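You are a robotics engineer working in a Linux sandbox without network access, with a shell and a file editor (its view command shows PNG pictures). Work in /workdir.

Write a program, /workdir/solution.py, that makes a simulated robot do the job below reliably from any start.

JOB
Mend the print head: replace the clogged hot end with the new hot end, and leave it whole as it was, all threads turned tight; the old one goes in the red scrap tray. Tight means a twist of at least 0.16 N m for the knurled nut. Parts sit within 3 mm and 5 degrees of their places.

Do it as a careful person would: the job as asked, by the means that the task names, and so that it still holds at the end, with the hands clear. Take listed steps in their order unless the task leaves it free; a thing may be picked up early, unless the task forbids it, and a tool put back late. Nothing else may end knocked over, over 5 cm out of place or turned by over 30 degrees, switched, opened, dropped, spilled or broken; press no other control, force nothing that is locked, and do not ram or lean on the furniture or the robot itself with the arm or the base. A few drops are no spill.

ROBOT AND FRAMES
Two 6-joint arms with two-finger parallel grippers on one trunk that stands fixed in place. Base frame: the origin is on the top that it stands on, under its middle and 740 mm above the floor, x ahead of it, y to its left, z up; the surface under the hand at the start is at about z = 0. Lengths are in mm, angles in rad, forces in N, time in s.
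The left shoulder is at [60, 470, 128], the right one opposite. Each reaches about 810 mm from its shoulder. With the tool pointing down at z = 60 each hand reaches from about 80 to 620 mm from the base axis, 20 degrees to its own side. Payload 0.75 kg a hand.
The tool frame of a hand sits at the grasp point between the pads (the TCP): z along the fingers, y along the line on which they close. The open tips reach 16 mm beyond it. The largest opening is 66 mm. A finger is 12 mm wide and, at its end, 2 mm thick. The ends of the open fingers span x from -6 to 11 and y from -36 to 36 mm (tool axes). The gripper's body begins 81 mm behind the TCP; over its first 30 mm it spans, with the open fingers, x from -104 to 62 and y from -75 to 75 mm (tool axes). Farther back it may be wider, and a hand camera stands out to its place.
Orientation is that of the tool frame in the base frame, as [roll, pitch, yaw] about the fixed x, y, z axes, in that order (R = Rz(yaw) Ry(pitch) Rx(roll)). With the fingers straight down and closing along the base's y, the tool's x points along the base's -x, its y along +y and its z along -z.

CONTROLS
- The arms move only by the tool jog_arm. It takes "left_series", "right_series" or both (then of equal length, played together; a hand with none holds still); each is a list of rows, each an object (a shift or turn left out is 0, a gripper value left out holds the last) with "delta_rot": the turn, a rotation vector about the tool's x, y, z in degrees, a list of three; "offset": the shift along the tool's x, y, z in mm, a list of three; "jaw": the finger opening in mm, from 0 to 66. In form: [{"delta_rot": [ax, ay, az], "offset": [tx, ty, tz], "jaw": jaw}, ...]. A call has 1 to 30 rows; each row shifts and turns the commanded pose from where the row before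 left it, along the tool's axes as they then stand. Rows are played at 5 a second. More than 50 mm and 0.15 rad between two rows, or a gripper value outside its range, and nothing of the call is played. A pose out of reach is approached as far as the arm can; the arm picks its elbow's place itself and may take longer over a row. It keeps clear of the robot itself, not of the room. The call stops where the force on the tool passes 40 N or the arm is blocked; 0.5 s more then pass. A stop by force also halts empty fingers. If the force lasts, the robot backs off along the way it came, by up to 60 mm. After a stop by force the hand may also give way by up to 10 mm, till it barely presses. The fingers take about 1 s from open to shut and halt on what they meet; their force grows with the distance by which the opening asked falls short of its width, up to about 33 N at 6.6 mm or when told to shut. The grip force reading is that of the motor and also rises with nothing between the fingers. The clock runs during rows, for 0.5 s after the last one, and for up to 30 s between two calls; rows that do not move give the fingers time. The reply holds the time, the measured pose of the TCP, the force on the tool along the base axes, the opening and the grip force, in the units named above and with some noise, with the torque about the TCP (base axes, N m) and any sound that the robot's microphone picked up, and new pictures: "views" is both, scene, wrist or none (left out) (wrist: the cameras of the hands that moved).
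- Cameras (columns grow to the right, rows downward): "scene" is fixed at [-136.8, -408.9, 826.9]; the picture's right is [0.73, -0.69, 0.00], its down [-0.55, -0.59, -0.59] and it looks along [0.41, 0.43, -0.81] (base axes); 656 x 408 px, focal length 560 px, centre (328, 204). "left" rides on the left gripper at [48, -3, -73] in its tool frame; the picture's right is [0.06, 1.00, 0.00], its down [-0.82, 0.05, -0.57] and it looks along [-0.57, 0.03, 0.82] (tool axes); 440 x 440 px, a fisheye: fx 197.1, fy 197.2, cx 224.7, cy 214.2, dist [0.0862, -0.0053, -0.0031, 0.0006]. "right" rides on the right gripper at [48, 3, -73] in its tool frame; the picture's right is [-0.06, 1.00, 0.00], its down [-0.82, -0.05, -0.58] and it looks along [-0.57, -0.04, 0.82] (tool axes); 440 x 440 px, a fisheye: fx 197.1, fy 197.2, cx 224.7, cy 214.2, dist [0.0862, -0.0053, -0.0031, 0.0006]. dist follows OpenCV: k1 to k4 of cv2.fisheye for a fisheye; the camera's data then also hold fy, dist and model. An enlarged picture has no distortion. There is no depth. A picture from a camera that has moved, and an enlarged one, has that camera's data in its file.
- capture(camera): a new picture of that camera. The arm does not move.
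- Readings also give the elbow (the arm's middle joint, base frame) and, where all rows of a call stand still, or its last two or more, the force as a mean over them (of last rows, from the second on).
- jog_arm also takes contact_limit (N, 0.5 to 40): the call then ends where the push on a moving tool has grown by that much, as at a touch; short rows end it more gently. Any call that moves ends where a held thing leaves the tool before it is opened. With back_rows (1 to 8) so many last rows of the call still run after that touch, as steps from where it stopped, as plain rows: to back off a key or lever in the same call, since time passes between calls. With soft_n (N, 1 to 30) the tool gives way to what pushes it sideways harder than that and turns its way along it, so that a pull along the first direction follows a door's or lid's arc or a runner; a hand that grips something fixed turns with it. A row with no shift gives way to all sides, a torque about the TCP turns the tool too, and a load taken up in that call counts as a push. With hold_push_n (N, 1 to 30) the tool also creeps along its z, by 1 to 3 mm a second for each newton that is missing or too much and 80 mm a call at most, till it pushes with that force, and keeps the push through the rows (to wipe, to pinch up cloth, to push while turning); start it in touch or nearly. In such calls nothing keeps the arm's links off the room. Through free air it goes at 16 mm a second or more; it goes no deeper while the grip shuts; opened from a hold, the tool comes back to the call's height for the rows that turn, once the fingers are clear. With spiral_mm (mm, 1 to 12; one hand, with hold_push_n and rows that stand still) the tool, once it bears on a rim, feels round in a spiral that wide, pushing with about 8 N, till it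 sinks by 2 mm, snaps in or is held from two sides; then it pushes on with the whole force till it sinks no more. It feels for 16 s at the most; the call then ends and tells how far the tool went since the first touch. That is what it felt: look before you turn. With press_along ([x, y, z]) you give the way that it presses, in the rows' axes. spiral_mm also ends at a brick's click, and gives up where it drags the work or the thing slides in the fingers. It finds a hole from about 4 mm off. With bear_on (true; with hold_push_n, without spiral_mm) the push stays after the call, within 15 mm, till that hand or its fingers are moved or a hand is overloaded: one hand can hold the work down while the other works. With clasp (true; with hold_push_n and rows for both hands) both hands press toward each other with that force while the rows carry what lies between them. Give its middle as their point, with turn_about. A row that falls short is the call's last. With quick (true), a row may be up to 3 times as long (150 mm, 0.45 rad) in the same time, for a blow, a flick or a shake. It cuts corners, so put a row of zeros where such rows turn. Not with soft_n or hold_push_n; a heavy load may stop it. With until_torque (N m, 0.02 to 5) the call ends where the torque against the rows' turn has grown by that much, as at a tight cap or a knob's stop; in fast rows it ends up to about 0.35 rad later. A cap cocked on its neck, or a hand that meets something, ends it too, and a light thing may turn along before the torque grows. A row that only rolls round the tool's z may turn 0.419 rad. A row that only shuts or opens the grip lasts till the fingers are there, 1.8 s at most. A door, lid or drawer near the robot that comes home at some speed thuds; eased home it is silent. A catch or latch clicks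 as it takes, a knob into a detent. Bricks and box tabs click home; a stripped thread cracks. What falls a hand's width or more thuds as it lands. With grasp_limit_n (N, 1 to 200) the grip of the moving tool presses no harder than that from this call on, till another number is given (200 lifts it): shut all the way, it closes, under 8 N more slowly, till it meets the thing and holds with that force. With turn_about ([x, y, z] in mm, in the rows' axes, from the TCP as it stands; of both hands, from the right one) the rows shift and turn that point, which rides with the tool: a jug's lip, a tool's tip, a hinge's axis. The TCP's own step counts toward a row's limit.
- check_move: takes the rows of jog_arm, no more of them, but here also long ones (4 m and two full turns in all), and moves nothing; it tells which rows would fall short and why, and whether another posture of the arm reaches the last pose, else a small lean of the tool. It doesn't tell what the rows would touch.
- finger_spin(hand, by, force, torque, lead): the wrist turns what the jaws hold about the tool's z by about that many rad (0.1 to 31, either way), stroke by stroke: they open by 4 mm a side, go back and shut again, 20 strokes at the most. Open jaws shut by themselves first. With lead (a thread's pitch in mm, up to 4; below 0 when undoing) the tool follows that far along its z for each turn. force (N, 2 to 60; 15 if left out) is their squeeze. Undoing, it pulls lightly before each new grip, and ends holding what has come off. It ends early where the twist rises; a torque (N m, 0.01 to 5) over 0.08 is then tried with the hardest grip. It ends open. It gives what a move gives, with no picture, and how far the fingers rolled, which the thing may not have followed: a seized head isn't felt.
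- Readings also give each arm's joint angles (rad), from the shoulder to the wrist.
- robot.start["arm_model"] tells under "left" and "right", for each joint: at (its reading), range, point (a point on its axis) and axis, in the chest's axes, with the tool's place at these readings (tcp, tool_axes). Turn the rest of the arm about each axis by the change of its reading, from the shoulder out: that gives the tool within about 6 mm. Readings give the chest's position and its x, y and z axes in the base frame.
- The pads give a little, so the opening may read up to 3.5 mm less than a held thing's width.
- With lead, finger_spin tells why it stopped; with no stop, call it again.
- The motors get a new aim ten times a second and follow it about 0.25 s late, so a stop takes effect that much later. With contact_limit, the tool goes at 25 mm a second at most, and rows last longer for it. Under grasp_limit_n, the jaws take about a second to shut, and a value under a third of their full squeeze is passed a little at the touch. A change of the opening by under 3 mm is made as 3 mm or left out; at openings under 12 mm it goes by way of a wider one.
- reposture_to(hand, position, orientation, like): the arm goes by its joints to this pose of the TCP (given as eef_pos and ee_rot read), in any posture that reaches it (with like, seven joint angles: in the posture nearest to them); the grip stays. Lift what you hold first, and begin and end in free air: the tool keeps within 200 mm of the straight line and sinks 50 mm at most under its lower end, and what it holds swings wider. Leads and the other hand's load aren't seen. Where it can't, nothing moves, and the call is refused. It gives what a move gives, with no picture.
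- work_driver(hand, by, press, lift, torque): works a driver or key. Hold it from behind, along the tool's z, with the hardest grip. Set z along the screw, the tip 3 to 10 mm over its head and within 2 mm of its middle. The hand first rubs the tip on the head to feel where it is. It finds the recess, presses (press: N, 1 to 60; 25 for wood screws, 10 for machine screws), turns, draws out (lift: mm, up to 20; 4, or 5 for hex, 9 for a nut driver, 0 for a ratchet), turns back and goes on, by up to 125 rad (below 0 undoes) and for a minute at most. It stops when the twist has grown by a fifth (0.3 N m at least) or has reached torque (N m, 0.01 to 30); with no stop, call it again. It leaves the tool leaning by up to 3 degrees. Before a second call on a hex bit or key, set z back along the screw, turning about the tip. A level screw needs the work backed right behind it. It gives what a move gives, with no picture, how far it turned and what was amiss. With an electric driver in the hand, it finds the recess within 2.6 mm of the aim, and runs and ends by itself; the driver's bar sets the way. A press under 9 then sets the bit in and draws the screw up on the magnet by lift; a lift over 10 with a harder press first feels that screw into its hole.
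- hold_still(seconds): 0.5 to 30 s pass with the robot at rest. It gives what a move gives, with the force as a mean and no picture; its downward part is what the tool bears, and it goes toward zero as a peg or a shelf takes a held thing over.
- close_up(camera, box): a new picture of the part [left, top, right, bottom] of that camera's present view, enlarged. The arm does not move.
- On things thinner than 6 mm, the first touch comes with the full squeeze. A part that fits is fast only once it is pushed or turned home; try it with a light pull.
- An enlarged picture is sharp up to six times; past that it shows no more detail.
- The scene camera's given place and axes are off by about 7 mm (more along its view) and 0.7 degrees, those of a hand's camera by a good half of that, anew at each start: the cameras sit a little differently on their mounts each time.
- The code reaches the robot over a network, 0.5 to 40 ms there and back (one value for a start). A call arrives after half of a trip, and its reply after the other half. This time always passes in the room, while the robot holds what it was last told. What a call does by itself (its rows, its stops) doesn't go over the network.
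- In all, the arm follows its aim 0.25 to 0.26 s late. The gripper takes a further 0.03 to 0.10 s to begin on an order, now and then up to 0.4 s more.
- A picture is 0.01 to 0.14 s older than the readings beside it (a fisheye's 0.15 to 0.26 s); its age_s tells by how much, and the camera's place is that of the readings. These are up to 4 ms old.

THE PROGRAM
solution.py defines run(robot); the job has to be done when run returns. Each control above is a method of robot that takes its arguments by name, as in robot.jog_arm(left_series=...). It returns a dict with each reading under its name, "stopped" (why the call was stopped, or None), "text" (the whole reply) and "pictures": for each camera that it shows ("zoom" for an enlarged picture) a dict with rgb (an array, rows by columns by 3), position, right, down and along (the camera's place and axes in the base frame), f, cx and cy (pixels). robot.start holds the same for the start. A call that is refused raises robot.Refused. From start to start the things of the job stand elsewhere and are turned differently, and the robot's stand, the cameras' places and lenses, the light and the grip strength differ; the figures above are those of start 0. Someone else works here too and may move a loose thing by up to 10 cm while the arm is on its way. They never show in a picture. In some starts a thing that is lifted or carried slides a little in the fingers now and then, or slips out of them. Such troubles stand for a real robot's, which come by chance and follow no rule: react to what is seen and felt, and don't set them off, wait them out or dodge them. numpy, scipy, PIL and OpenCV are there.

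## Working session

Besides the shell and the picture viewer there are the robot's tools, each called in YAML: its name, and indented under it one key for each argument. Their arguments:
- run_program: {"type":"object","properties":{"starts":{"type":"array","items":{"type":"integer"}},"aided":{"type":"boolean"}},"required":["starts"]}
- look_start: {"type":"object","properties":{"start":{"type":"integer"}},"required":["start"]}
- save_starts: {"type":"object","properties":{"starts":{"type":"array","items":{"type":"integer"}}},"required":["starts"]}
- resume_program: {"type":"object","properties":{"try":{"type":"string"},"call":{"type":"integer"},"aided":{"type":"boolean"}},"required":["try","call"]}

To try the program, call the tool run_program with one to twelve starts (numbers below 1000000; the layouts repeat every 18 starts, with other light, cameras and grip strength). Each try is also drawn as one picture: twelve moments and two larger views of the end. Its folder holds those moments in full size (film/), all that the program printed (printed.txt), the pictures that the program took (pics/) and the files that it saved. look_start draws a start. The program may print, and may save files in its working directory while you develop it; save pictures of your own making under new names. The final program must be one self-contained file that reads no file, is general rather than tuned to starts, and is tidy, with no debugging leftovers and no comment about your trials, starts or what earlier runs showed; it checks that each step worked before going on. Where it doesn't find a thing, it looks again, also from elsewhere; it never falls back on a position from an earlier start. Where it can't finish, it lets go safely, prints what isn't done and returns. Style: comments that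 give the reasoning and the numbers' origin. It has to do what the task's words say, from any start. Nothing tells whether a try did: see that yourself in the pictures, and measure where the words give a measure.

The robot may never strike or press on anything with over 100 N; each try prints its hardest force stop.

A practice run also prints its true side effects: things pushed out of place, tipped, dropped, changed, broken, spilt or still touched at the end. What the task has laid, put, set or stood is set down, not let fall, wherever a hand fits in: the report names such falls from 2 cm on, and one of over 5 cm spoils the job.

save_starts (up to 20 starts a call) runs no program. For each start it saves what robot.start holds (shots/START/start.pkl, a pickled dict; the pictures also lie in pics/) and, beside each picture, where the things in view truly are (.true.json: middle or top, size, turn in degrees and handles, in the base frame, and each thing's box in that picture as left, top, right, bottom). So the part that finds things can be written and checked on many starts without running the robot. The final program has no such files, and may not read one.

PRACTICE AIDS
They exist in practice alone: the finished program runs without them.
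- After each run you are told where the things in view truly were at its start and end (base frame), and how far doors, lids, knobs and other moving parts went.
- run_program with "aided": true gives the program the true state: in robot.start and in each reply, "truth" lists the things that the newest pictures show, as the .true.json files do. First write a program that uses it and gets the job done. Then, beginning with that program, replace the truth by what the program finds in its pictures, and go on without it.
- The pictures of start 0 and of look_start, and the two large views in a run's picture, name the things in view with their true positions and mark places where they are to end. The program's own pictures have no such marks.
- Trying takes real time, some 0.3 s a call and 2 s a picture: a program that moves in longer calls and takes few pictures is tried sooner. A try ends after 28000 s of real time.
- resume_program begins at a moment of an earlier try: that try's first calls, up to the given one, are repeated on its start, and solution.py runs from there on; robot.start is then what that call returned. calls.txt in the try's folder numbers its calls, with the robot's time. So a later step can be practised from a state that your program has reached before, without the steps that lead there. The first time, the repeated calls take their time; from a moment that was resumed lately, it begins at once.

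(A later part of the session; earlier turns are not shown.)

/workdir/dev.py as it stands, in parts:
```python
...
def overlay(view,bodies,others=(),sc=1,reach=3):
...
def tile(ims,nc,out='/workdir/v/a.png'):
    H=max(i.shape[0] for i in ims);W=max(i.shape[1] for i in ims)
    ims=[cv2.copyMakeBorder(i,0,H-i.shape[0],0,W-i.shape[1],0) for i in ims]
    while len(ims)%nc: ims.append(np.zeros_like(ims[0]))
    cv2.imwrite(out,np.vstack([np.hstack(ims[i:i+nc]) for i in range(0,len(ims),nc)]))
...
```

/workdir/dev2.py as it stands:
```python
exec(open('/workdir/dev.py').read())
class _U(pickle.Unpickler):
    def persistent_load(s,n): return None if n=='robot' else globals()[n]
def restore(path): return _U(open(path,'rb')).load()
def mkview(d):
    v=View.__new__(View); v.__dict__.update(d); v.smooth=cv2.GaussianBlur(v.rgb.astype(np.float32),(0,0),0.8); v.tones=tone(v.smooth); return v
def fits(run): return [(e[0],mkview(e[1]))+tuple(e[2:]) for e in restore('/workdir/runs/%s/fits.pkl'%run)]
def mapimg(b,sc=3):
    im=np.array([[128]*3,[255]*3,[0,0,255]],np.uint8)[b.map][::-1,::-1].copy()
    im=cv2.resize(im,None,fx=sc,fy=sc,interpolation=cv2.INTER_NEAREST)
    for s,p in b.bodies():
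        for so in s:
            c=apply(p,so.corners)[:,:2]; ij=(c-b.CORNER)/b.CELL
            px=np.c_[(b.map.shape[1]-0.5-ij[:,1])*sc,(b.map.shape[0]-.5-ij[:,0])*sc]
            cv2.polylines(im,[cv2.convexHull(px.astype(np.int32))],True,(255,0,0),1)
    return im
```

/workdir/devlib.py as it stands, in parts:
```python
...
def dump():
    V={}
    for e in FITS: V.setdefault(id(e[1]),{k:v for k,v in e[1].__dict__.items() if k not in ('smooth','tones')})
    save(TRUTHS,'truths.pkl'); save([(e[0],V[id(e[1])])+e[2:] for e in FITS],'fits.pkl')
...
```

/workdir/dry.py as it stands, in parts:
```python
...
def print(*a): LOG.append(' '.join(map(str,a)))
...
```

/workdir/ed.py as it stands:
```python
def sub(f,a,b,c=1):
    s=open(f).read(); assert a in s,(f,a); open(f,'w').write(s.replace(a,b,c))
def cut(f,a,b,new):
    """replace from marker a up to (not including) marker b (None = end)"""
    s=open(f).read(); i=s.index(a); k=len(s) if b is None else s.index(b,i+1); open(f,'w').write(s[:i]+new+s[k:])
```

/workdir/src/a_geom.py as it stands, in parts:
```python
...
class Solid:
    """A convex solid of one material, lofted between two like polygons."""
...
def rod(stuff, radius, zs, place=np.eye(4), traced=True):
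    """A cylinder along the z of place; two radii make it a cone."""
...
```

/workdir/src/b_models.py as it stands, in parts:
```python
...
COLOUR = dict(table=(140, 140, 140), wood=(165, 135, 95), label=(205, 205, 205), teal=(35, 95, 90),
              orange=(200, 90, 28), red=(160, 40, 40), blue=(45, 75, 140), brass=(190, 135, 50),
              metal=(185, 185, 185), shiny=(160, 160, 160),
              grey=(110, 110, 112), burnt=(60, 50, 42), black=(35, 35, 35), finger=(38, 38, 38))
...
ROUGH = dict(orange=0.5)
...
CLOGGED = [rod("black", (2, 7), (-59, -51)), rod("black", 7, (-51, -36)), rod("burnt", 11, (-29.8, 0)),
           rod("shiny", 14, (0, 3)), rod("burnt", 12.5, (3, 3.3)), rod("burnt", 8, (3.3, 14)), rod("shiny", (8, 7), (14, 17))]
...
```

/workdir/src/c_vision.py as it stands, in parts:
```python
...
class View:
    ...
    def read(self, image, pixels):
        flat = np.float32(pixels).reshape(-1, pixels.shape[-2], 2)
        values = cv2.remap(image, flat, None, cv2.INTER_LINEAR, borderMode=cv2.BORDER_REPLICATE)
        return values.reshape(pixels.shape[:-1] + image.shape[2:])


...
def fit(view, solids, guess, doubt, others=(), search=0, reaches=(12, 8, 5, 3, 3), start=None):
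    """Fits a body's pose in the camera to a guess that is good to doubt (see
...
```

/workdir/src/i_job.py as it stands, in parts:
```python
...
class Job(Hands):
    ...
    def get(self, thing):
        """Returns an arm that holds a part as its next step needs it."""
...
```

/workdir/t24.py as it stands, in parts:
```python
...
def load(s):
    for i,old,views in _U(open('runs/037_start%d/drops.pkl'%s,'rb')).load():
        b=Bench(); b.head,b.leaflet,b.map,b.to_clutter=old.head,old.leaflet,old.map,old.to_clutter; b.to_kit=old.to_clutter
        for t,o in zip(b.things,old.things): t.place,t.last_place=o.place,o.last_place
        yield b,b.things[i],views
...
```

```bash
cd /workdir; cat lg.sh; for s in 15 16; do echo "--- $s"; sed -n '/== s4/,$p' runs/038_start$s/log.txt | head -40 | cut -c1-150; done; for s in 5 12 1 7; do grep -h "measure clogged" runs/038_start$s/log.txt; done; cat v/d3.txt v/d4.txt | cut -c1-330
```

```text
#!/bin/bash
# short log: leaves out routine lines.  lg.sh 031_start0 [from-regex]
cat /workdir/runs/$1/log.txt | sed -n "/${2:-.}/,\$p" | grep -v "touch-go True\|stroke False\|sight True 0.[89]\|sight True 1\|^   pull\|rise [01]\.\|rise -0\|torque grew\|drift" | cut -c1-${3:-150}
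--- 15
== s4 call 213 t 329
  215 sight True 0.88 n298 [-1.3  0.1  0.  -0.   0.  -0. ]
  217 sight True 0.92 n258 [-0.  -0.3 -0.1  0.1 -0.  -0.1]
  219 touch-go True miss [ 0.7 -0.4 -1.2  0.1 -0.2 -0.2] F [-1.2 -6.5  2.1]
  225 take right clogged hot end w14.6 cost 0.0 at [200. -37.  76.]
  226 touch-go True miss [ 0.8 -1.  -1.  -0.4 -0.8 -0.1] F [-0.4 -0.4 -6.9]
  230 measure scrap tray 0.99 n178 [-0.2  0.4  0.6  0.1 -0.2 -0.1]
  231 grip 0.50 0.55 0.52 0.58 0.54 n105 [-0.4 -0.1  0.9 -0.1  0.3  0.1]
  236 release clogged hot end at [ 215.9 -224.3   16.1]
  237 measure clogged hot end 0.50 n112 [ 5.4  2.1 -0.7 -0.4  0.7  1.2]
PRINT 237 trying again: the clogged hot end is not to be seen
PRINT 237 trying again: the clogged hot end is not to be seen
PRINT 237 trying again: the clogged hot end is not to be seen
PRINT 237 trying again: the clogged hot end is not to be seen
PRINT 237 trying again: the clogged hot end is not to be seen
PRINT 237 trying again: the clogged hot end is not to be seen
PRINT 237 not done: put the clogged hot end in the tray; fit the new hot end; put the extruder back; screw on the first nut; screw on the second nut; 
PRINT 237 trying again: the right arm finds no free way
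PRINT 237 trying again: the right arm finds no free way
PRINT 237 trying again: the right arm finds no free way
PRINT 237 trying again: the right arm finds no free way
PRINT 237 trying again: the right arm finds no free way
PRINT 237 trying again: the right arm finds no free way
--- 16
== s4 call 229 t 352
  231 sight True 0.89 n277 [-1.3  0.  -0.1 -0.1  0.1 -0. ]
  233 sight True 0.92 n268 [-0.   0.3 -0.2  0.1 -0.   0. ]
  237 touch-go True miss [ 0.5  0.5 -1.6 -0.1  0.1 -0. ] F [-2.8 -4.8  2.4]
  242 take right clogged hot end w14.6 cost 0.0 at [255. -96.  76.]
  243 touch-go True miss [ 0.  -1.2 -0.3  0.1 -0.  -0.4] F [-0.3 -0.2 -6.8]
  247 measure scrap tray 0.98 n182 [-0.9  2.1  2.   0.2 -0.3  0.1]
  248 grip 0.57 0.53 0.59 0.52 0.61 n124 [ 0.1  0.1  0.3  0.  -0.   0.1]
  252 release clogged hot end at [ 269.8 -283.7   17. ]
  253 measure clogged hot end 0.50 n109 [-7.4 -0.1 -1.8 -0.4  0.  -2.9]
  256 sight True 0.89 n90 [ 0.5 -0.4  0.4 -0.  -0.1 -0. ]
  258 measure clogged hot end 0.54 n113 [-0.4 -1.1  2.4 -6.9 -0.  -0.9]
  260 measure clogged hot end 0.32 n58 [-2.7 -1.4  1.3 -8.4 -0.1 -1.4]
  262 sight True 0.89 n63 [-0.2 -0.1  0.1  0.   0.  -0. ]
  264 measure clogged hot end 0.10 n14 [-0.2  6.3 -0.9 -1.   0.  12.4]
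  266 sight True 1.00 n70 [ 0.1  0.4  0.1  0.  -0.   0. ]
  268 measure clogged hot end 0.73 n129 [-1.3  0.9  3.8 -3.8 -0.2 -1.3]
  270 sight True 0.84 n109 [-0.2 -0.6  0.1 -0.1  0.   0.1]
  272 measure clogged hot end 0.23 n43 [ 0.1  0.1 -0.4  0.9  0.2  0.4]
  274 measure clogged hot end 0.17 n12 [0.6 4.7 2.8 0.9 0.  9.3]
  276 sight True 0.78 n79 [-0.   0.   0.2  0.  -0.   0. ]
  279 sight True 0.94 n62 [-0.2  0.3  0.  -0.  -0.   0.1]
  281 measure clogged hot end 0.72 n16 [ 0.1  0.2 -0.9  1.6  0.2  0.1]
  284 sight True 0.94 n85 [-0.2  0.4 -0.3  0.   0.1 -0.1]
  286 measure clogged hot end 0.20 n28 [-0.6 -4.   1.9 -0.  -0.3 -1.3]
  289 sight True 0.95 n94 [-0.  -0.3  0.6 -0.1 -0.1 -0. ]
  292 sight True 0.93 n51 [ 0.4 -0.2  0.1 -0.  -0.1  0. ]
  294 measure clogged hot end 0.75 n82 [-0.5  0.7  0.9 -0.9 -1.4 -0.2]
  296 sight True 0.83 n109 [-0.  -0.5  0.2 -0.   0.   0.1]
  298 measure clogged hot end 0.25 n51 [  2.7   9.7   1.1 -12.9   0.   -3.9]
  300 measure clogged hot end 0.00 n0 [ 0.  0. -0.  0.  0. -0.]
  302 sight True 0.84 n83 [-0.2 -0.   0.2  0.   0.   0. ]
  304 sight True 0.89 n80 [ 0.1  0.3 -0.2  0.  -0.  -0. ]
  306 measure clogged hot end 0.61 n110 [ 0.1 -0.  -1.3  1.1  0.   0.3]
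  308 measure clogged hot end 0.60 n108 [ 0.2 -0.1 -2.4  1.1  0.   0.2]
  310 measure clogged hot end 0.30 n49 [ -0.1  -2.7   0.1 -13.7   0.   -2.2]
  313 sight True 0.85 n83 [-0.1  0.1  0.   0.   0.  -0.1]
  315 measure clogged hot end 0.64 n127 [-0.1  0.3  1.   0.2  0.   0.2]
  320 sight True 1.00 n51 [ 0.   0.5 -0.5  0.4  0.   0. ]
PRINT 320 trying again: the clogged hot end is not to be seen
  231 measure clogged hot end 0.58 n136 [ 5.   0.4  1.3 -0.3  0.3 -0.9]
  221 measure clogged hot end 0.63 n135 [ 0.   0.8 -4.   5.9 -0.1 -0.2]
  249 measure clogged hot end 0.55 n126 [ 5.2  0.6  0.4 -0.2  0.1 -0.4]
  220 measure clogged hot end 0.57 n126 [ 3.2 -0.1 -0.1 -0.1  0.1  0.4]
0 OK 48s rows 1070 r:k0 [MOVE knu->[  60. -205.]] r:k0 r:eS0 r:cS74 l:nS10 r:eS0 r:kS0 r:kS0 {(4, 'head'): 1.3}
1 OK 51s rows 1127 r:k0 r:k0 [MOVE knu->[ 107. -244.]] r:eS0 r:cS74 l:nS10 r:eS0 r:kS0 r:kS0 {}
2 FAIL 17s rows 313 r:k0 r:k0 r:eS0 [MOVE ext->[  98. -171.]] [trying again: the extruder is not to be seen] [FAILED take off the extruder] [trying again: the right arm finds no free way] {}
3 FAIL 48s rows 1156 [MOVE scr->[ 169. -207.]] r:k0 r:k0 r:eS0 r:cS74 [trying again: there is no free place for the clogged hot end] r:c2 r:n10 r:nS10 [trying again: there is no room to grip the extruder] [FAILED put the extruder back] {(3, 'scrap tray'): -1.4}
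4 FAIL 8s rows 368 r:k0 r:k0 r:eS0 r:cS74 [DROP clo q0 [181.  16.]] [trying again: the clogged hot end slipped out of the fingers] [Traceback (most recent call last):
  File "<string>", line 104, in dry
  File "<string>", line 364, in attempt
  File "<string>", line 289, in scrap_old
  File "<string>", line 234, in locate
  File "<string>", line 197, in look_at_seat
  File "<string>", line 72, in _travel
  File "<string>", line 133, in travel
  File "<string>", line 223, in follow
  File "<string>", line 175, in play
  File "<string>", line 15, in jog_arm
AssertionError: {'offset': [102.5326, 163.2322, -99.4323], 'delta_rot': [-41.77512, -27.65491, -112.42027], 'jaw': 66.0}
] {}
5 OK 23s rows 1099 [MOVE new->[152.  92.]] r:k0 r:k0 r:eS0 r:cS74 r:nS10 r:eS0 r:kS0 r:kS0 {}
6 OK 39s rows 1378 r:k0 [DROP knu q1 [  78. -115.]] [trying again: the knurled nut slipped out of the fingers] r:k0 r:k40 r:kS0 r:k0 r:eS0 r:cS74 l:n2 l:nS10 r:eS0 r:kS0 r:kS0 {}
7 FAIL 6s rows 194 r:k0 r:k0 [DROP knu q0 [ 88. -51.]] [trying again: the knurled nut slipped out of the fingers] [ceback (most recent call last):
  File "<string>", line 104, in dry
  File "<string>", line 364, in attempt
  File "<string>", line 336, in <lambda>
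  File "<string>", line 276, in take_off_nut
  File "<string>", line 268, in put_aside
  File "<string>", line 252, in get
  File "<string>", line 238, in locate
  File "<string>", line 218, in search
  File "<string>", line 145, in look_from
  File "<string>", line 72, in _travel
  File "<string>", line 133, in travel
  File "<string>", line 223, in follow
  File "<string>", line 175, in play
  File "<string>", line 15, in jog_arm
AssertionError: {'offset': [-41.554, 0.5768, -14.7095], 'delta_rot': [-0.03685, -0.13446, -56.04032], 'jaw': 66.0}
] {}
8 FAIL 8s rows 270 r:k0 r:k0 r:eS0 [DROP ext q2 [109.   8.]] [trying again: the extruder slipped out of the fingers] [Traceback (most recent call last):
  File "<string>", line 104, in dry
  File "<string>", line 364, in attempt
  File "<string>", line 337, in <lambda>
  File "<string>", line 268, in put_aside
  File "<string>", line 252, in get
  File "<string>", line 238, in locate
  File "<string>", line 218, in search
  File "<string>", line 145, in look_from
  File "<string>", line 72, in _travel
  File "<string>", line 133, in travel
  File "<string>", line 223, in follow
  File "<string>", line 175, in play
  File "<string>", line 15, in jog_arm
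AssertionError: {'offset': [-119.4032, 12.836, -82.168], 'delta_rot': [-0.03023, -0.18159, -91.60223], 'jaw': 66.0}
] {}
9 FAIL 8s rows 272 r:k0 r:k0 r:eS0 [DROP ext q2 [ 170. -148.]] [trying again: the extruder slipped out of the fingers] [Traceback (most recent call last):
  File "<string>", line 104, in dry
  File "<string>", line 364, in attempt
  File "<string>", line 337, in <lambda>
  File "<string>", line 268, in put_aside
  File "<string>", line 252, in get
  File "<string>", line 238, in locate
  File "<string>", line 218, in search
  File "<string>", line 145, in look_from
  File "<string>", line 72, in _travel
  File "<string>", line 133, in travel
  File "<string>", line 223, in follow
  File "<string>", line 175, in play
  File "<string>", line 15, in jog_arm
AssertionError: {'offset': [-128.5823, -64.3984, -71.8525], 'delta_rot': [-0.17264, -0.15005, 2.86113], 'jaw': 66.0}
] {}
10 FAIL 12s rows 425 r:k0 r:k0 r:eS0 r:cS74 [DROP clo q0 [136. -32.]] [trying again: the clogged hot end slipped out of the fingers] [Traceback (most recent call last):
  File "<string>", line 104, in dry
  File "<string>", line 364, in attempt
  File "<string>", line 289, in scrap_old
  File "<string>", line 234, in locate
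  File "<string>", line 197, in look_at_seat
  File "<string>", line 72, in _travel
  File "<string>", line 133, in travel
  File "<string>", line 223, in follow
  File "<string>", line 175, in play
  File "<string>", line 15, in jog_arm
AssertionError: {'offset': [101.5732, 138.0188, -53.5386], 'delta_rot': [-39.92979, -16.24121, -100.19911], 'jaw': 66.0}
] {}
11 OK 24s rows 1105 r:k0 r:k0 r:eS0 r:cS74 l:nS18 [DROP new q0 [188. 116.]] [trying again: the new hot end slipped out of the fingers] l:nS10 r:eS0 r:kS0 r:kS0 {}
12 OK 68s rows 1343 r:k0 [MOVE knu->[104. -12.]] r:k0 r:eS0 r:cS74 l:n14 l:nS10 r:eS0 l:k40 r:kS0 r:kS0 {}
13 FAIL 12s rows 229 r:k0 r:k0 [MOVE knu->[  69. -224.]] [trying again: the knurled nut is not to be seen] [FAILED take off the second nut] [trying again: the right arm finds no free way] {}
14 OK 32s rows 1133 r:k0 r:k0 r:eS0 [MOVE ext->[ 332. -127.]] r:cS74 l:nS10 r:eS0 r:kS0 r:kS0 {}
15 OK 35s rows 1093 [MOVE scr->[ 178. -236.]] r:k0 r:k0 r:eS0 r:cS74 l:nS10 r:eS0 r:kS0 r:kS0 {}
16 FAIL 11s rows 363 r:k0 r:k0 r:eS0 r:cS74 [DROP clo q0 [118.  45.]] [trying again: the clogged hot end slipped out of the fingers] [Traceback (most recent call last):
  File "<string>", line 104, in dry
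  File "<string>", line 364, in attempt
  File "<string>", line 289, in scrap_old
  File "<string>", line 234, in locate
  File "<string>", line 197, in look_at_seat
  File "<string>", line 72, in _travel
  File "<string>", line 133, in travel
  File "<string>", line 223, in follow
  File "<string>", line 175, in play
  File "<string>", line 15, in jog_arm
AssertionError: {'offset': [71.4413, 129.0396, -28.8532], 'delta_rot': [-40.37331, -28.34572, -110.13508], 'jaw': 66.0}
] {}
17 OK 98s rows 1286 [MOVE new->[352. 108.]] r:k0 r:k0 r:eS0 r:cS74 l:n22 l:nS10 r:eS0 r:kS0 r:kS0 {}
18 FAIL 21s rows 237 r:k0 [DROP knu q1 [125.  74.]] [trying again: the knurled nut slipped out of the fingers] l:k40 [Traceback (most recent call last):
  File "<string>", line 104, in dry
  File "<string>", line 364, in attempt
  File "<string>", line 335, in <lambda>
  File "<string>", line 276, in take_off_nut
  File "<string>", line 268, in put_aside
  File "<string>", line 261, in get
  File "<string>", line 315, in pick
  File "<string>", line 55, in f
  File "<string>", line 288, in approach
  File "<string>", line 72, in _travel
  File "<string>", line 133, in travel
  File "<string>", line 223, in follow
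  File "<string>", line 175, in play
  File "<string>", line 15, in jog_arm
AssertionError: {'offset': [-56.282, 43.7929, -2.2837], 'delta_rot': [-0.11934, -0.29447, -10.42461], 'jaw': 38.0}
] {}
19 FAIL 11s rows 197 r:k0 r:k0 [DROP knu q1 [279. -80.]] [trying again: the knurled nut slipped out of the fingers] [eback (most recent call last):
  File "<string>", line 104, in dry
  File "<string>", line 364, in attempt
  File "<string>", line 336, in <lambda>
  File "<string>", line 276, in take_off_nut
  File "<string>", line 268, in put_aside
  File "<string>", line 252, in get
  File "<string>", line 238, in locate
  File "<string>", line 218, in search
  File "<string>", line 145, in look_from
  File "<string>", line 72, in _travel
  File "<string>", line 133, in travel
  File "<string>", line 223, in follow
  File "<string>", line 175, in play
  File "<string>", line 15, in jog_arm
AssertionError: {'offset': [-75.2615, 121.2744, -25.8035], 'delta_rot': [0.827, -0.46366, -105.22276], 'jaw': 66.0}
] {}
20 FAIL 13s rows 276 r:k0 r:k0 r:eS0 [DROP ext q1 [ 338. -239.]] [trying again: the extruder slipped out of the fingers] [Traceback (most recent call last):
  File "<string>", line 104, in dry
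  File "<string>", line 364, in attempt
  File "<string>", line 337, in <lambda>
  File "<string>", line 268, in put_aside
  File "<string>", line 252, in get
  File "<string>", line 238, in locate
  File "<string>", line 218, in search
  File "<string>", line 145, in look_from
  File "<string>", line 72, in _travel
  File "<string>", line 133, in travel
  File "<string>", line 223, in follow
  File "<string>", line 175, in play
  File "<string>", line 15, in jog_arm
AssertionError: {'offset': [-63.9808, 66.7486, -50.1835], 'delta_rot': [-0.54762, 0.44051, -17.51743], 'jaw': 66.0}
] {}
21 FAIL 11s rows 297 r:k0 r:k0 r:eS0 [DROP ext q2 [ 233. -135.]] [trying again: the extruder slipped out of the fingers] [Traceback (most recent call last):
  File "<string>", line 104, in dry
  File "<string>", line 364, in attempt
  File "<string>", line 337, in <lambda>
  File "<string>", line 268, in put_aside
  File "<string>", line 252, in get
  File "<string>", line 234, in locate
  File "<string>", line 197, in look_at_seat
  File "<string>", line 72, in _travel
  File "<string>", line 133, in travel
  File "<string>", line 223, in follow
  File "<string>", line 175, in play
  File "<string>", line 15, in jog_arm
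AssertionError: {'offset': [-127.3217, 30.7871, -75.369], 'delta_rot': [-0.62119, 0.36529, 63.00262], 'jaw': 66.0}
] {}
22 FAIL 18s rows 395 r:k0 r:k0 r:eS0 r:cS74 [DROP clo q0 [ 83. -32.]] [trying again: the clogged hot end slipped out of the fingers] [Traceback (most recent call last):
  File "<string>", line 104, in dry
  File "<string>", line 364, in attempt
  File "<string>", line 289, in scrap_old
  File "<string>", line 234, in locate
  File "<string>", line 197, in look_at_seat
  File "<string>", line 72, in _travel
  File "<string>", line 133, in travel
  File "<string>", line 223, in follow
  File "<string>", line 175, in play
  File "<string>", line 15, in jog_arm
AssertionError: {'offset': [95.7878, 165.5788, -81.7141], 'delta_rot': [-37.67169, -22.32521, -110.1205], 'jaw': 66.0}
] {}
23 OK 68s rows 1163 r:k0 r:k0 r:eS0 r:cS74 r:n13 [DROP new q0 [114.  25.]] [trying again: the new hot end slipped out of the fingers] l:nS18 r:eS0 r:kS0 r:kS0 {(8, 'extruder'): 2.0}
24 OK 47s rows 1076 r:k0 [MOVE knu->[136.  51.]] r:k0 r:eS0 r:cS74 r:n14 r:nS10 r:eS0 r:kS0 r:kS0 {}
25 OK 29s rows 1084 r:k0 r:k0 [MOVE knu->[ 168. -143.]] r:eS0 r:cS74 l:nS10 r:eS0 r:kS0 r:kS0 {}
26 OK 34s rows 1248 r:k0 r:k0 r:eS0 [MOVE ext->[  39. -203.]] r:cS74 l:n14 l:nS10 r:eS0 r:kS0 r:kS0 {}
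27 OK 30s rows 1142 [MOVE scr->[ 179. -256.]] r:k0 r:k0 r:eS0 r:cS74 l:n2 l:nS10 r:eS0 r:kS0 r:kS0 {}
28 FAIL 16s rows 394 r:k0 r:k0 r:eS0 r:cS74 [DROP clo q0 [ 30. -97.]] [trying again: the clogged hot end slipped out of the fingers] [Traceback (most recent call last):
  File "<string>", line 104, in dry
  File "<string>", line 364, in attempt
  File "<string>", line 289, in scrap_old
  File "<string>", line 234, in locate
  File "<string>", line 197, in look_at_seat
  File "<string>", line 72, in _travel
  File "<string>", line 133, in travel
  File "<string>", line 223, in follow
  File "<string>", line 175, in play
  File "<string>", line 15, in jog_arm
AssertionError: {'offset': [110.231, 151.4333, -64.2237], 'delta_rot': [-43.4626, -26.67209, -111.88383], 'jaw': 66.0}
] {(4, 'head'): 1.3}
29 OK 34s rows 1171 [MOVE new->[248. 130.]] r:k0 r:k0 r:eS0 r:cS74 l:nS10 r:eS0 r:kS0 r:kS0 {}
30 FAIL 3s rows 62 r:k0 [DROP knu q0 [331. -99.]] [trying again: the knurled nut slipped out of the fingers] [Traceback (most recent call last):
  File "<string>", line 104, in dry
  File "<string>", line 364, in attempt
  File "<string>", line 335, in <lambda>
  File "<string>", line 276, in take_off_nut
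  File "<string>", line 268, in put_aside
  File "<string>", line 252, in get
  File "<string>", line 234, in locate
  File "<string>", line 197, in look_at_seat
  File "<string>", line 72, in _travel
  File "<string>", line 133, in travel
  File "<string>", line 223, in follow
  File "<string>", line 175, in play
  File "<string>", line 15, in jog_arm
AssertionError: {'offset': [-3.9043, -194.6473, -85.2026], 'delta_rot': [-0.09203, 0.65405, -167.89275], 'jaw': 66.0}
] {}
31 OK 79s rows 1433 r:k0 r:k0 [DROP knu q2 [ 161. -183.]] [trying again: the knurled nut slipped out of the fingers] r:k40 r:k40 r:kS0 r:eS0 r:cS74 r:n14 l:nS10 r:eS0 r:kS0 r:kS0 {(2, 'scrap tray'): 1.8}
32 FAIL 8s rows 267 r:k0 r:k0 r:eS0 [DROP ext q2 [  74. -100.]] [trying again: the extruder slipped out of the fingers] [Traceback (most recent call last):
  File "<string>", line 104, in dry
  File "<string>", line 364, in attempt
  File "<string>", line 337, in <lambda>
  File "<string>", line 268, in put_aside
  File "<string>", line 252, in get
  File "<string>", line 238, in locate
  File "<string>", line 218, in search
  File "<string>", line 145, in look_from
  File "<string>", line 72, in _travel
  File "<string>", line 133, in travel
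  File "<string>", line 223, in follow
  File "<string>", line 175, in play
  File "<string>", line 15, in jog_arm
AssertionError: {'offset': [-8.2649, 3.4505, -62.8535], 'delta_rot': [0.00156, -0.00957, -6.20505], 'jaw': 66.0}
] {}
33 OK 76s rows 1449 r:k0 r:k0 r:eS0 [DROP ext q1 [  89. -187.]] [trying again: the extruder slipped out of the fingers] r:e40 r:eS0 r:cS74 l:n14 l:nS10 r:eS0 r:kS0 r:kS0 {}
34 FAIL 142s rows 511 r:k0 r:k0 r:eS0 r:cS74 [DROP clo q0 [ 211. -125.]] [trying again: the clogged hot end slipped out of the fingers] [trying again: there is no room to grip the clogged hot end] [FAILED put the clogged hot end in the tray] {(4, 'head'): -6.2}
35 OK 43s rows 1268 r:k0 r:k0 r:eS0 r:cS74 l:nS10 [DROP new q0 [344.  85.]] [trying again: the new hot end slipped out of the fingers] l:n2 l:nS10 r:eS0 r:kS0 r:kS0 {(4, 'head'): 1.3}
36 OK 40s rows 1163 r:k0 [MOVE knu->[188. 112.]] r:k0 r:eS0 r:cS74 r:n6 r:nS18 r:eS0 r:k10 r:kS0 r:kS0 {}
37 OK 60s rows 1105 r:k0 r:k0 [MOVE knu->[  46. -181.]] r:eS0 r:cS74 r:n6 r:nS10 r:eS0 r:kS0 r:kS0 {}
38 OK 41s rows 1253 r:k0 r:k0 r:eS0 [MOVE ext->[  58. -164.]] r:cS74 r:n14 r:nS10 r:eS0 r:kS0 r:kS0 {}
39 OK 26s rows 1120 [MOVE scr->[ 185. -215.]] r:k0 r:k0 r:eS0 r:cS74 [trying again: there is no free place for the clogged hot end] r:c2 l:nS10 r:eS0 r:kS0 r:kS0 {(2, 'scrap tray'): -1.4}
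40 FAIL 9s rows 410 r:k0 r:k0 r:eS0 r:cS74 [DROP clo q0 [ 289. -105.]] [trying again: the clogged hot end slipped out of the fingers] [Traceback (most recent call last):
  File "<string>", line 104, in dry
  File "<string>", line 364, in attempt
  File "<string>", line 289, in scrap_old
  File "<string>", line 234, in locate
  File "<string>", line 197, in look_at_seat
  File "<string>", line 72, in _travel
  File "<string>", line 133, in travel
  File "<string>", line 223, in follow
  File "<string>", line 175, in play
  File "<string>", line 15, in jog_arm
AssertionError: {'offset': [89.917, 136.7442, -51.4615], 'delta_rot': [-43.1743, -27.05311, -113.04329], 'jaw': 66.0}
] {}
41 OK 39s rows 1179 [MOVE new->[274.  36.]] r:k0 r:k0 r:eS0 r:cS74 l:n13 l:nS10 r:eS0 r:kS0 r:kS0 {}
42 FAIL 3s rows 60 r:k0 [DROP knu q2 [ 174. -112.]] [trying again: the knurled nut slipped out of the fingers] [Traceback (most recent call last):
  File "<string>", line 104, in dry
  File "<string>", line 364, in attempt
  File "<string>", line 335, in <lambda>
  File "<string>", line 276, in take_off_nut
  File "<string>", line 268, in put_aside
  File "<string>", line 252, in get
  File "<string>", line 234, in locate
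  File "<string>", line 197, in look_at_seat
  File "<string>", line 72, in _travel
  File "<string>", line 133, in travel
  File "<string>", line 223, in follow
  File "<string>", line 175, in play
  File "<string>", line 15, in jog_arm
AssertionError: {'offset': [70.8636, -154.3432, -79.1664], 'delta_rot': [0.71468, -0.76361, -148.96827], 'jaw': 66.0}
] {}
43 FAIL 4s rows 193 r:k0 r:k0 [DROP knu q1 [ 215. -194.]] [trying again: the knurled nut slipped out of the fingers] [eback (most recent call last):
  File "<string>", line 104, in dry
  File "<string>", line 364, in attempt
  File "<string>", line 336, in <lambda>
  File "<string>", line 276, in take_off_nut
  File "<string>", line 268, in put_aside
  File "<string>", line 252, in get
  File "<string>", line 238, in locate
  File "<string>", line 218, in search
  File "<string>", line 145, in look_from
  File "<string>", line 72, in _travel
  File "<string>", line 133, in travel
  File "<string>", line 223, in follow
  File "<string>", line 175, in play
  File "<string>", line 15, in jog_arm
AssertionError: {'offset': [-55.5768, -81.0884, -62.4316], 'delta_rot': [0.02129, 0.08753, -35.79898], 'jaw': 66.0}
] {}
44 FAIL 7s rows 307 r:k0 r:k0 r:eS0 [DROP ext q0 [ 155. -114.]] [trying again: the extruder slipped out of the fingers] [Traceback (most recent call last):
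  File "<string>", line 104, in dry
  File "<string>", line 364, in attempt
  File "<string>", line 337, in <lambda>
  File "<string>", line 268, in put_aside
  File "<string>", line 252, in get
  File "<string>", line 238, in locate
  File "<string>", line 218, in search
  File "<string>", line 145, in look_from
  File "<string>", line 72, in _travel
  File "<string>", line 133, in travel
  File "<string>", line 223, in follow
  File "<string>", line 175, in play
  File "<string>", line 15, in jog_arm
AssertionError: {'offset': [-50.7686, -31.4184, -46.2712], 'delta_rot': [0.10447, 0.07358, 0.54507], 'jaw': 66.0}
] {}
45 OK 65s rows 1765 r:k0 r:k0 r:eS0 [DROP ext q2 [103. -81.]] [trying again: the extruder slipped out of the fingers] r:e0 r:e38 l:e59 r:eS0 r:cS73 r:n14 l:nS11 r:eS1 r:kS0 r:kS0 {(3, 'head'): 1.9, (4, 'head'): -7.1}
46 FAIL 8s rows 361 r:k0 r:k0 r:eS0 r:cS74 [DROP clo q0 [ 311. -128.]] [trying again: the clogged hot end slipped out of the fingers] [Traceback (most recent call last):
  File "<string>", line 104, in dry
  File "<string>", line 364, in attempt
  File "<string>", line 289, in scrap_old
  File "<string>", line 234, in locate
  File "<string>", line 197, in look_at_seat
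  File "<string>", line 72, in _travel
  File "<string>", line 133, in travel
  File "<string>", line 223, in follow
  File "<string>", line 175, in play
  File "<string>", line 15, in jog_arm
AssertionError: {'offset': [88.6176, 123.8807, -33.1291], 'delta_rot': [-43.4155, -25.7051, -112.93337], 'jaw': 66.0}
] {}
47 OK 27s rows 1147 r:k0 r:k0 r:eS0 r:cS74 l:n14 [DROP new q0 [117.  28.]] [trying again: the new hot end slipped out of the fingers] l:nS18 r:eS0 r:kS0 r:kS0 {}
48 OK 59s rows 1205 r:k0 [MOVE knu->[ 25. -73.]] r:k0 r:eS0 r:cS74 l:nS10 r:eS0 r:k20 r:kS0 r:kS0 {}
49 OK 58s rows 1223 r:k0 r:k0 [MOVE knu->[  93. -138.]] r:eS0 r:cS74 l:n14 l:nS10 r:eS0 r:kS0 r:kS0 {}
50 OK 67s rows 1137 r:k0 r:k0 r:eS0 [MOVE ext->[ 131. -189.]] r:cS74 r:n6 r:nS10 r:eS0 r:kS0 r:kS0 {}
```

```bash
cd /workdir && pkill -f dry2.py; cat > t31.py <<'EOF'
exec(open('dev2.py').read())
ims=[]
for a in sys.argv[1:]:
    run,call=a.split(':'); F=[f for f in fits(run) if f[0]==int(call)]
    f=max(F,key=lambda f:f[-1]); v=f[1]
    sc=420/max(v.size); raw=cv2.resize(v.rgb[...,::-1],None,fx=sc,fy=sc); o=overlay(v,[(f[2],f[7])],f[5]); o=cv2.resize(o,None,fx=sc,fy=sc)
    ims+=[raw,o]; print(a,f[-2:],v.size)
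tile(ims,4)
EOF
python3 t31.py 038_start15:237 038_start16:253 038_start16:258 038_start16:268 038_start12:221 038_start16:315
```

```text
bash:  8218 Killed                     python3 t31.py 038_start15:237 038_start16:253 038_start16:258 038_start16:268 038_start12:221 038_start16:315
```

View /workdir/v/a.png

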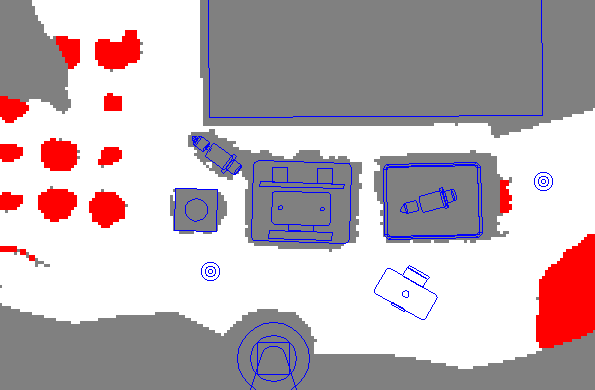

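```bash
cd /workdir && python3 - <<'EOF'
from ed import *
sub('dev2.py',"def fits(run): return [(e[0],mkview(e[1]))+tuple(e[2:]) for e in restore('/workdir/runs/%s/fits.pkl'%run)]","""def fits(run,calls=None):
    V={}
    return [(e[0],V.get(id(e[1])) or V.setdefault(id(e[1]),mkview(e[1])))+tuple(e[2:]) for e in restore('/workdir/runs/%s/fits.pkl'%run) if calls is None or e[0] in calls]""")
sub('t31.py',"F=[f for f in fits(run) if f[0]==int(call)]","F=fits(run,[int(call)])")
EOF
python3 t31.py 038_start15:237 038_start16:253 038_start16:258 038_start16:268 038_start12:221 038_start16:315
```

```text
038_start15:237 (np.float64(0.5382491522667671), np.float64(116.50727842171419)) [440 440]
038_start16:253 (np.float64(0.5259556088868608), np.float64(113.63202204870194)) [440 440]
038_start16:258 (np.float64(0.5385072622165007), np.float64(114.46155952974112)) [440 440]
038_start16:268 (np.float64(0.719571333907338), np.float64(131.38596723183804)) [440 440]
038_start12:221 (np.float64(0.6286197338633783), np.float64(135.19546783598003)) [440 440]
038_start16:315 (np.float64(0.6444504166714609), np.float64(127.32434225548465)) [440 440]
```

View /workdir/v/a.png

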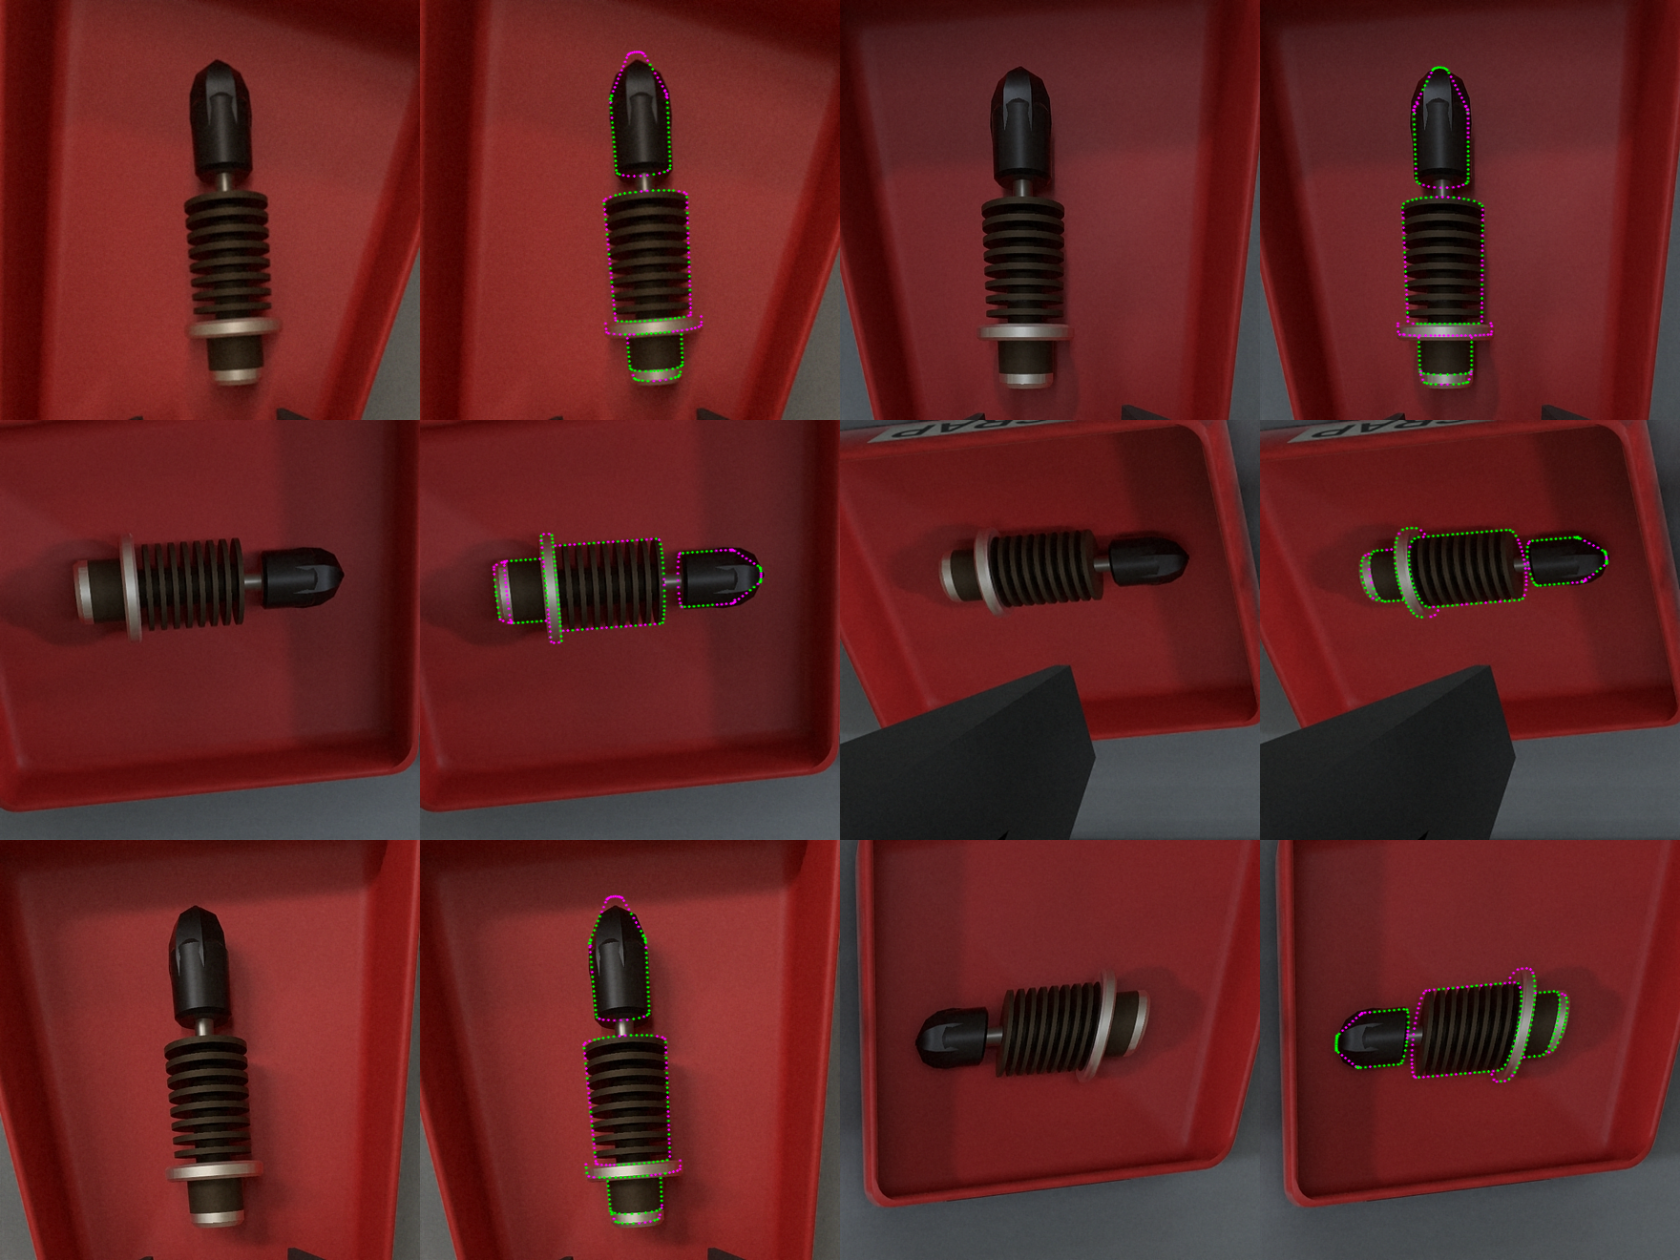

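```bash
cd /workdir && cat > t32.py <<'EOF'
exec(open('dev2.py').read())
if not os.path.exists('v/old.pkl'):
    S=[]
    for a in '15:237 16:253 16:258 16:268 12:221 16:315 16:306 16:294 5:231 1:249 7:220'.split():
        run,call=a.split(':'); F=fits('038_start'+run,[int(call)]); f=max(F,key=lambda f:f[-1])
        S.append(({k:v for k,v in f[1].__dict__.items() if k not in('smooth','tones')},F[-1][3],f[4],[([(s.stuff,s.corners,s.traced) for s in so],p) for so,p in f[5]],f[7]))
    pickle.dump(S,open('v/old.pkl','wb'))
S=[(mkview(v),g,d,[([Solid(s,*np.split(c,2),t) for s,c,t in so],p) for so,p in o],p0) for v,g,d,o,p0 in pickle.load(open('v/old.pkl','rb'))]
COLOUR['clog']=COLOUR['black']; COLOUR['fins']=COLOUR['burnt']
def model(tip=-57.5,bulge=8,rough=.6,rf=11):
    ROUGH.update(clog=rough,fins=rough)
    return [rod("clog",(1,6),(tip,tip+3.5)),rod("clog",(6,bulge),(tip+3.5,-48)),rod("black",(bulge-.3,7.3),(-48,-36)),rod("fins",rf,(-29.8,0)),rod("shiny", 14, (0, 3)), rod("burnt", 12.5, (3, 3.3)), rod("burnt", 8, (3.3, 14)), rod("shiny", (8, 7), (14, 17))]
def test(m,show=False):
    F=[max((fit(v,m,g,d,o,0,start=p) for p in (g,p0)),key=lambda f:f.merit) for v,g,d,o,p0 in S]
    if show: tile([overlay(s[0],[(m,f.place)],s[3]) for s,f in zip(S,F)][:8],4)
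    return np.array([f.share for f in F]),np.mean([f.merit for f in F]).round(3)
print(test(CLOGGED))
for k in [{},dict(tip=-58.5),dict(tip=-59.5),dict(tip=-56.5),dict(bulge=7.5),dict(bulge=8.5),dict(rf=10.6),dict(rf=10.2)]: print(k,*test(model(**k),not k))
EOF
python3 t32.py
```

```text
(array([0.52, 0.53, 0.52, 0.71, 0.63, 0.63, 0.6 , 0.77, 0.57, 0.57, 0.58]), np.float64(0.36))
{} [0.54 0.53 0.57 0.79 0.65 0.67 0.63 0.79 0.58 0.62 0.63] 0.381
{'tip': -58.5} [0.55 0.56 0.6  0.81 0.67 0.72 0.68 0.81 0.6  0.58 0.65] 0.388
{'tip': -59.5} [0.44 0.47 0.57 0.83 0.62 0.7  0.68 0.83 0.63 0.61 0.67] 0.375
{'tip': -56.5} [0.53 0.53 0.55 0.77 0.68 0.64 0.64 0.79 0.58 0.6  0.59] 0.377
{'bulge': 7.5} [0.57 0.6  0.56 0.78 0.66 0.69 0.65 0.79 0.59 0.66 0.68] 0.393
{'bulge': 8.5} [0.5  0.48 0.55 0.76 0.58 0.62 0.6  0.78 0.54 0.57 0.59] 0.362
{'rf': 10.6} [0.56 0.55 0.56 0.74 0.69 0.67 0.62 0.79 0.55 0.62 0.63] 0.379
{'rf': 10.2} [0.6  0.52 0.58 0.71 0.68 0.65 0.62 0.72 0.54 0.61 0.62] 0.373
```

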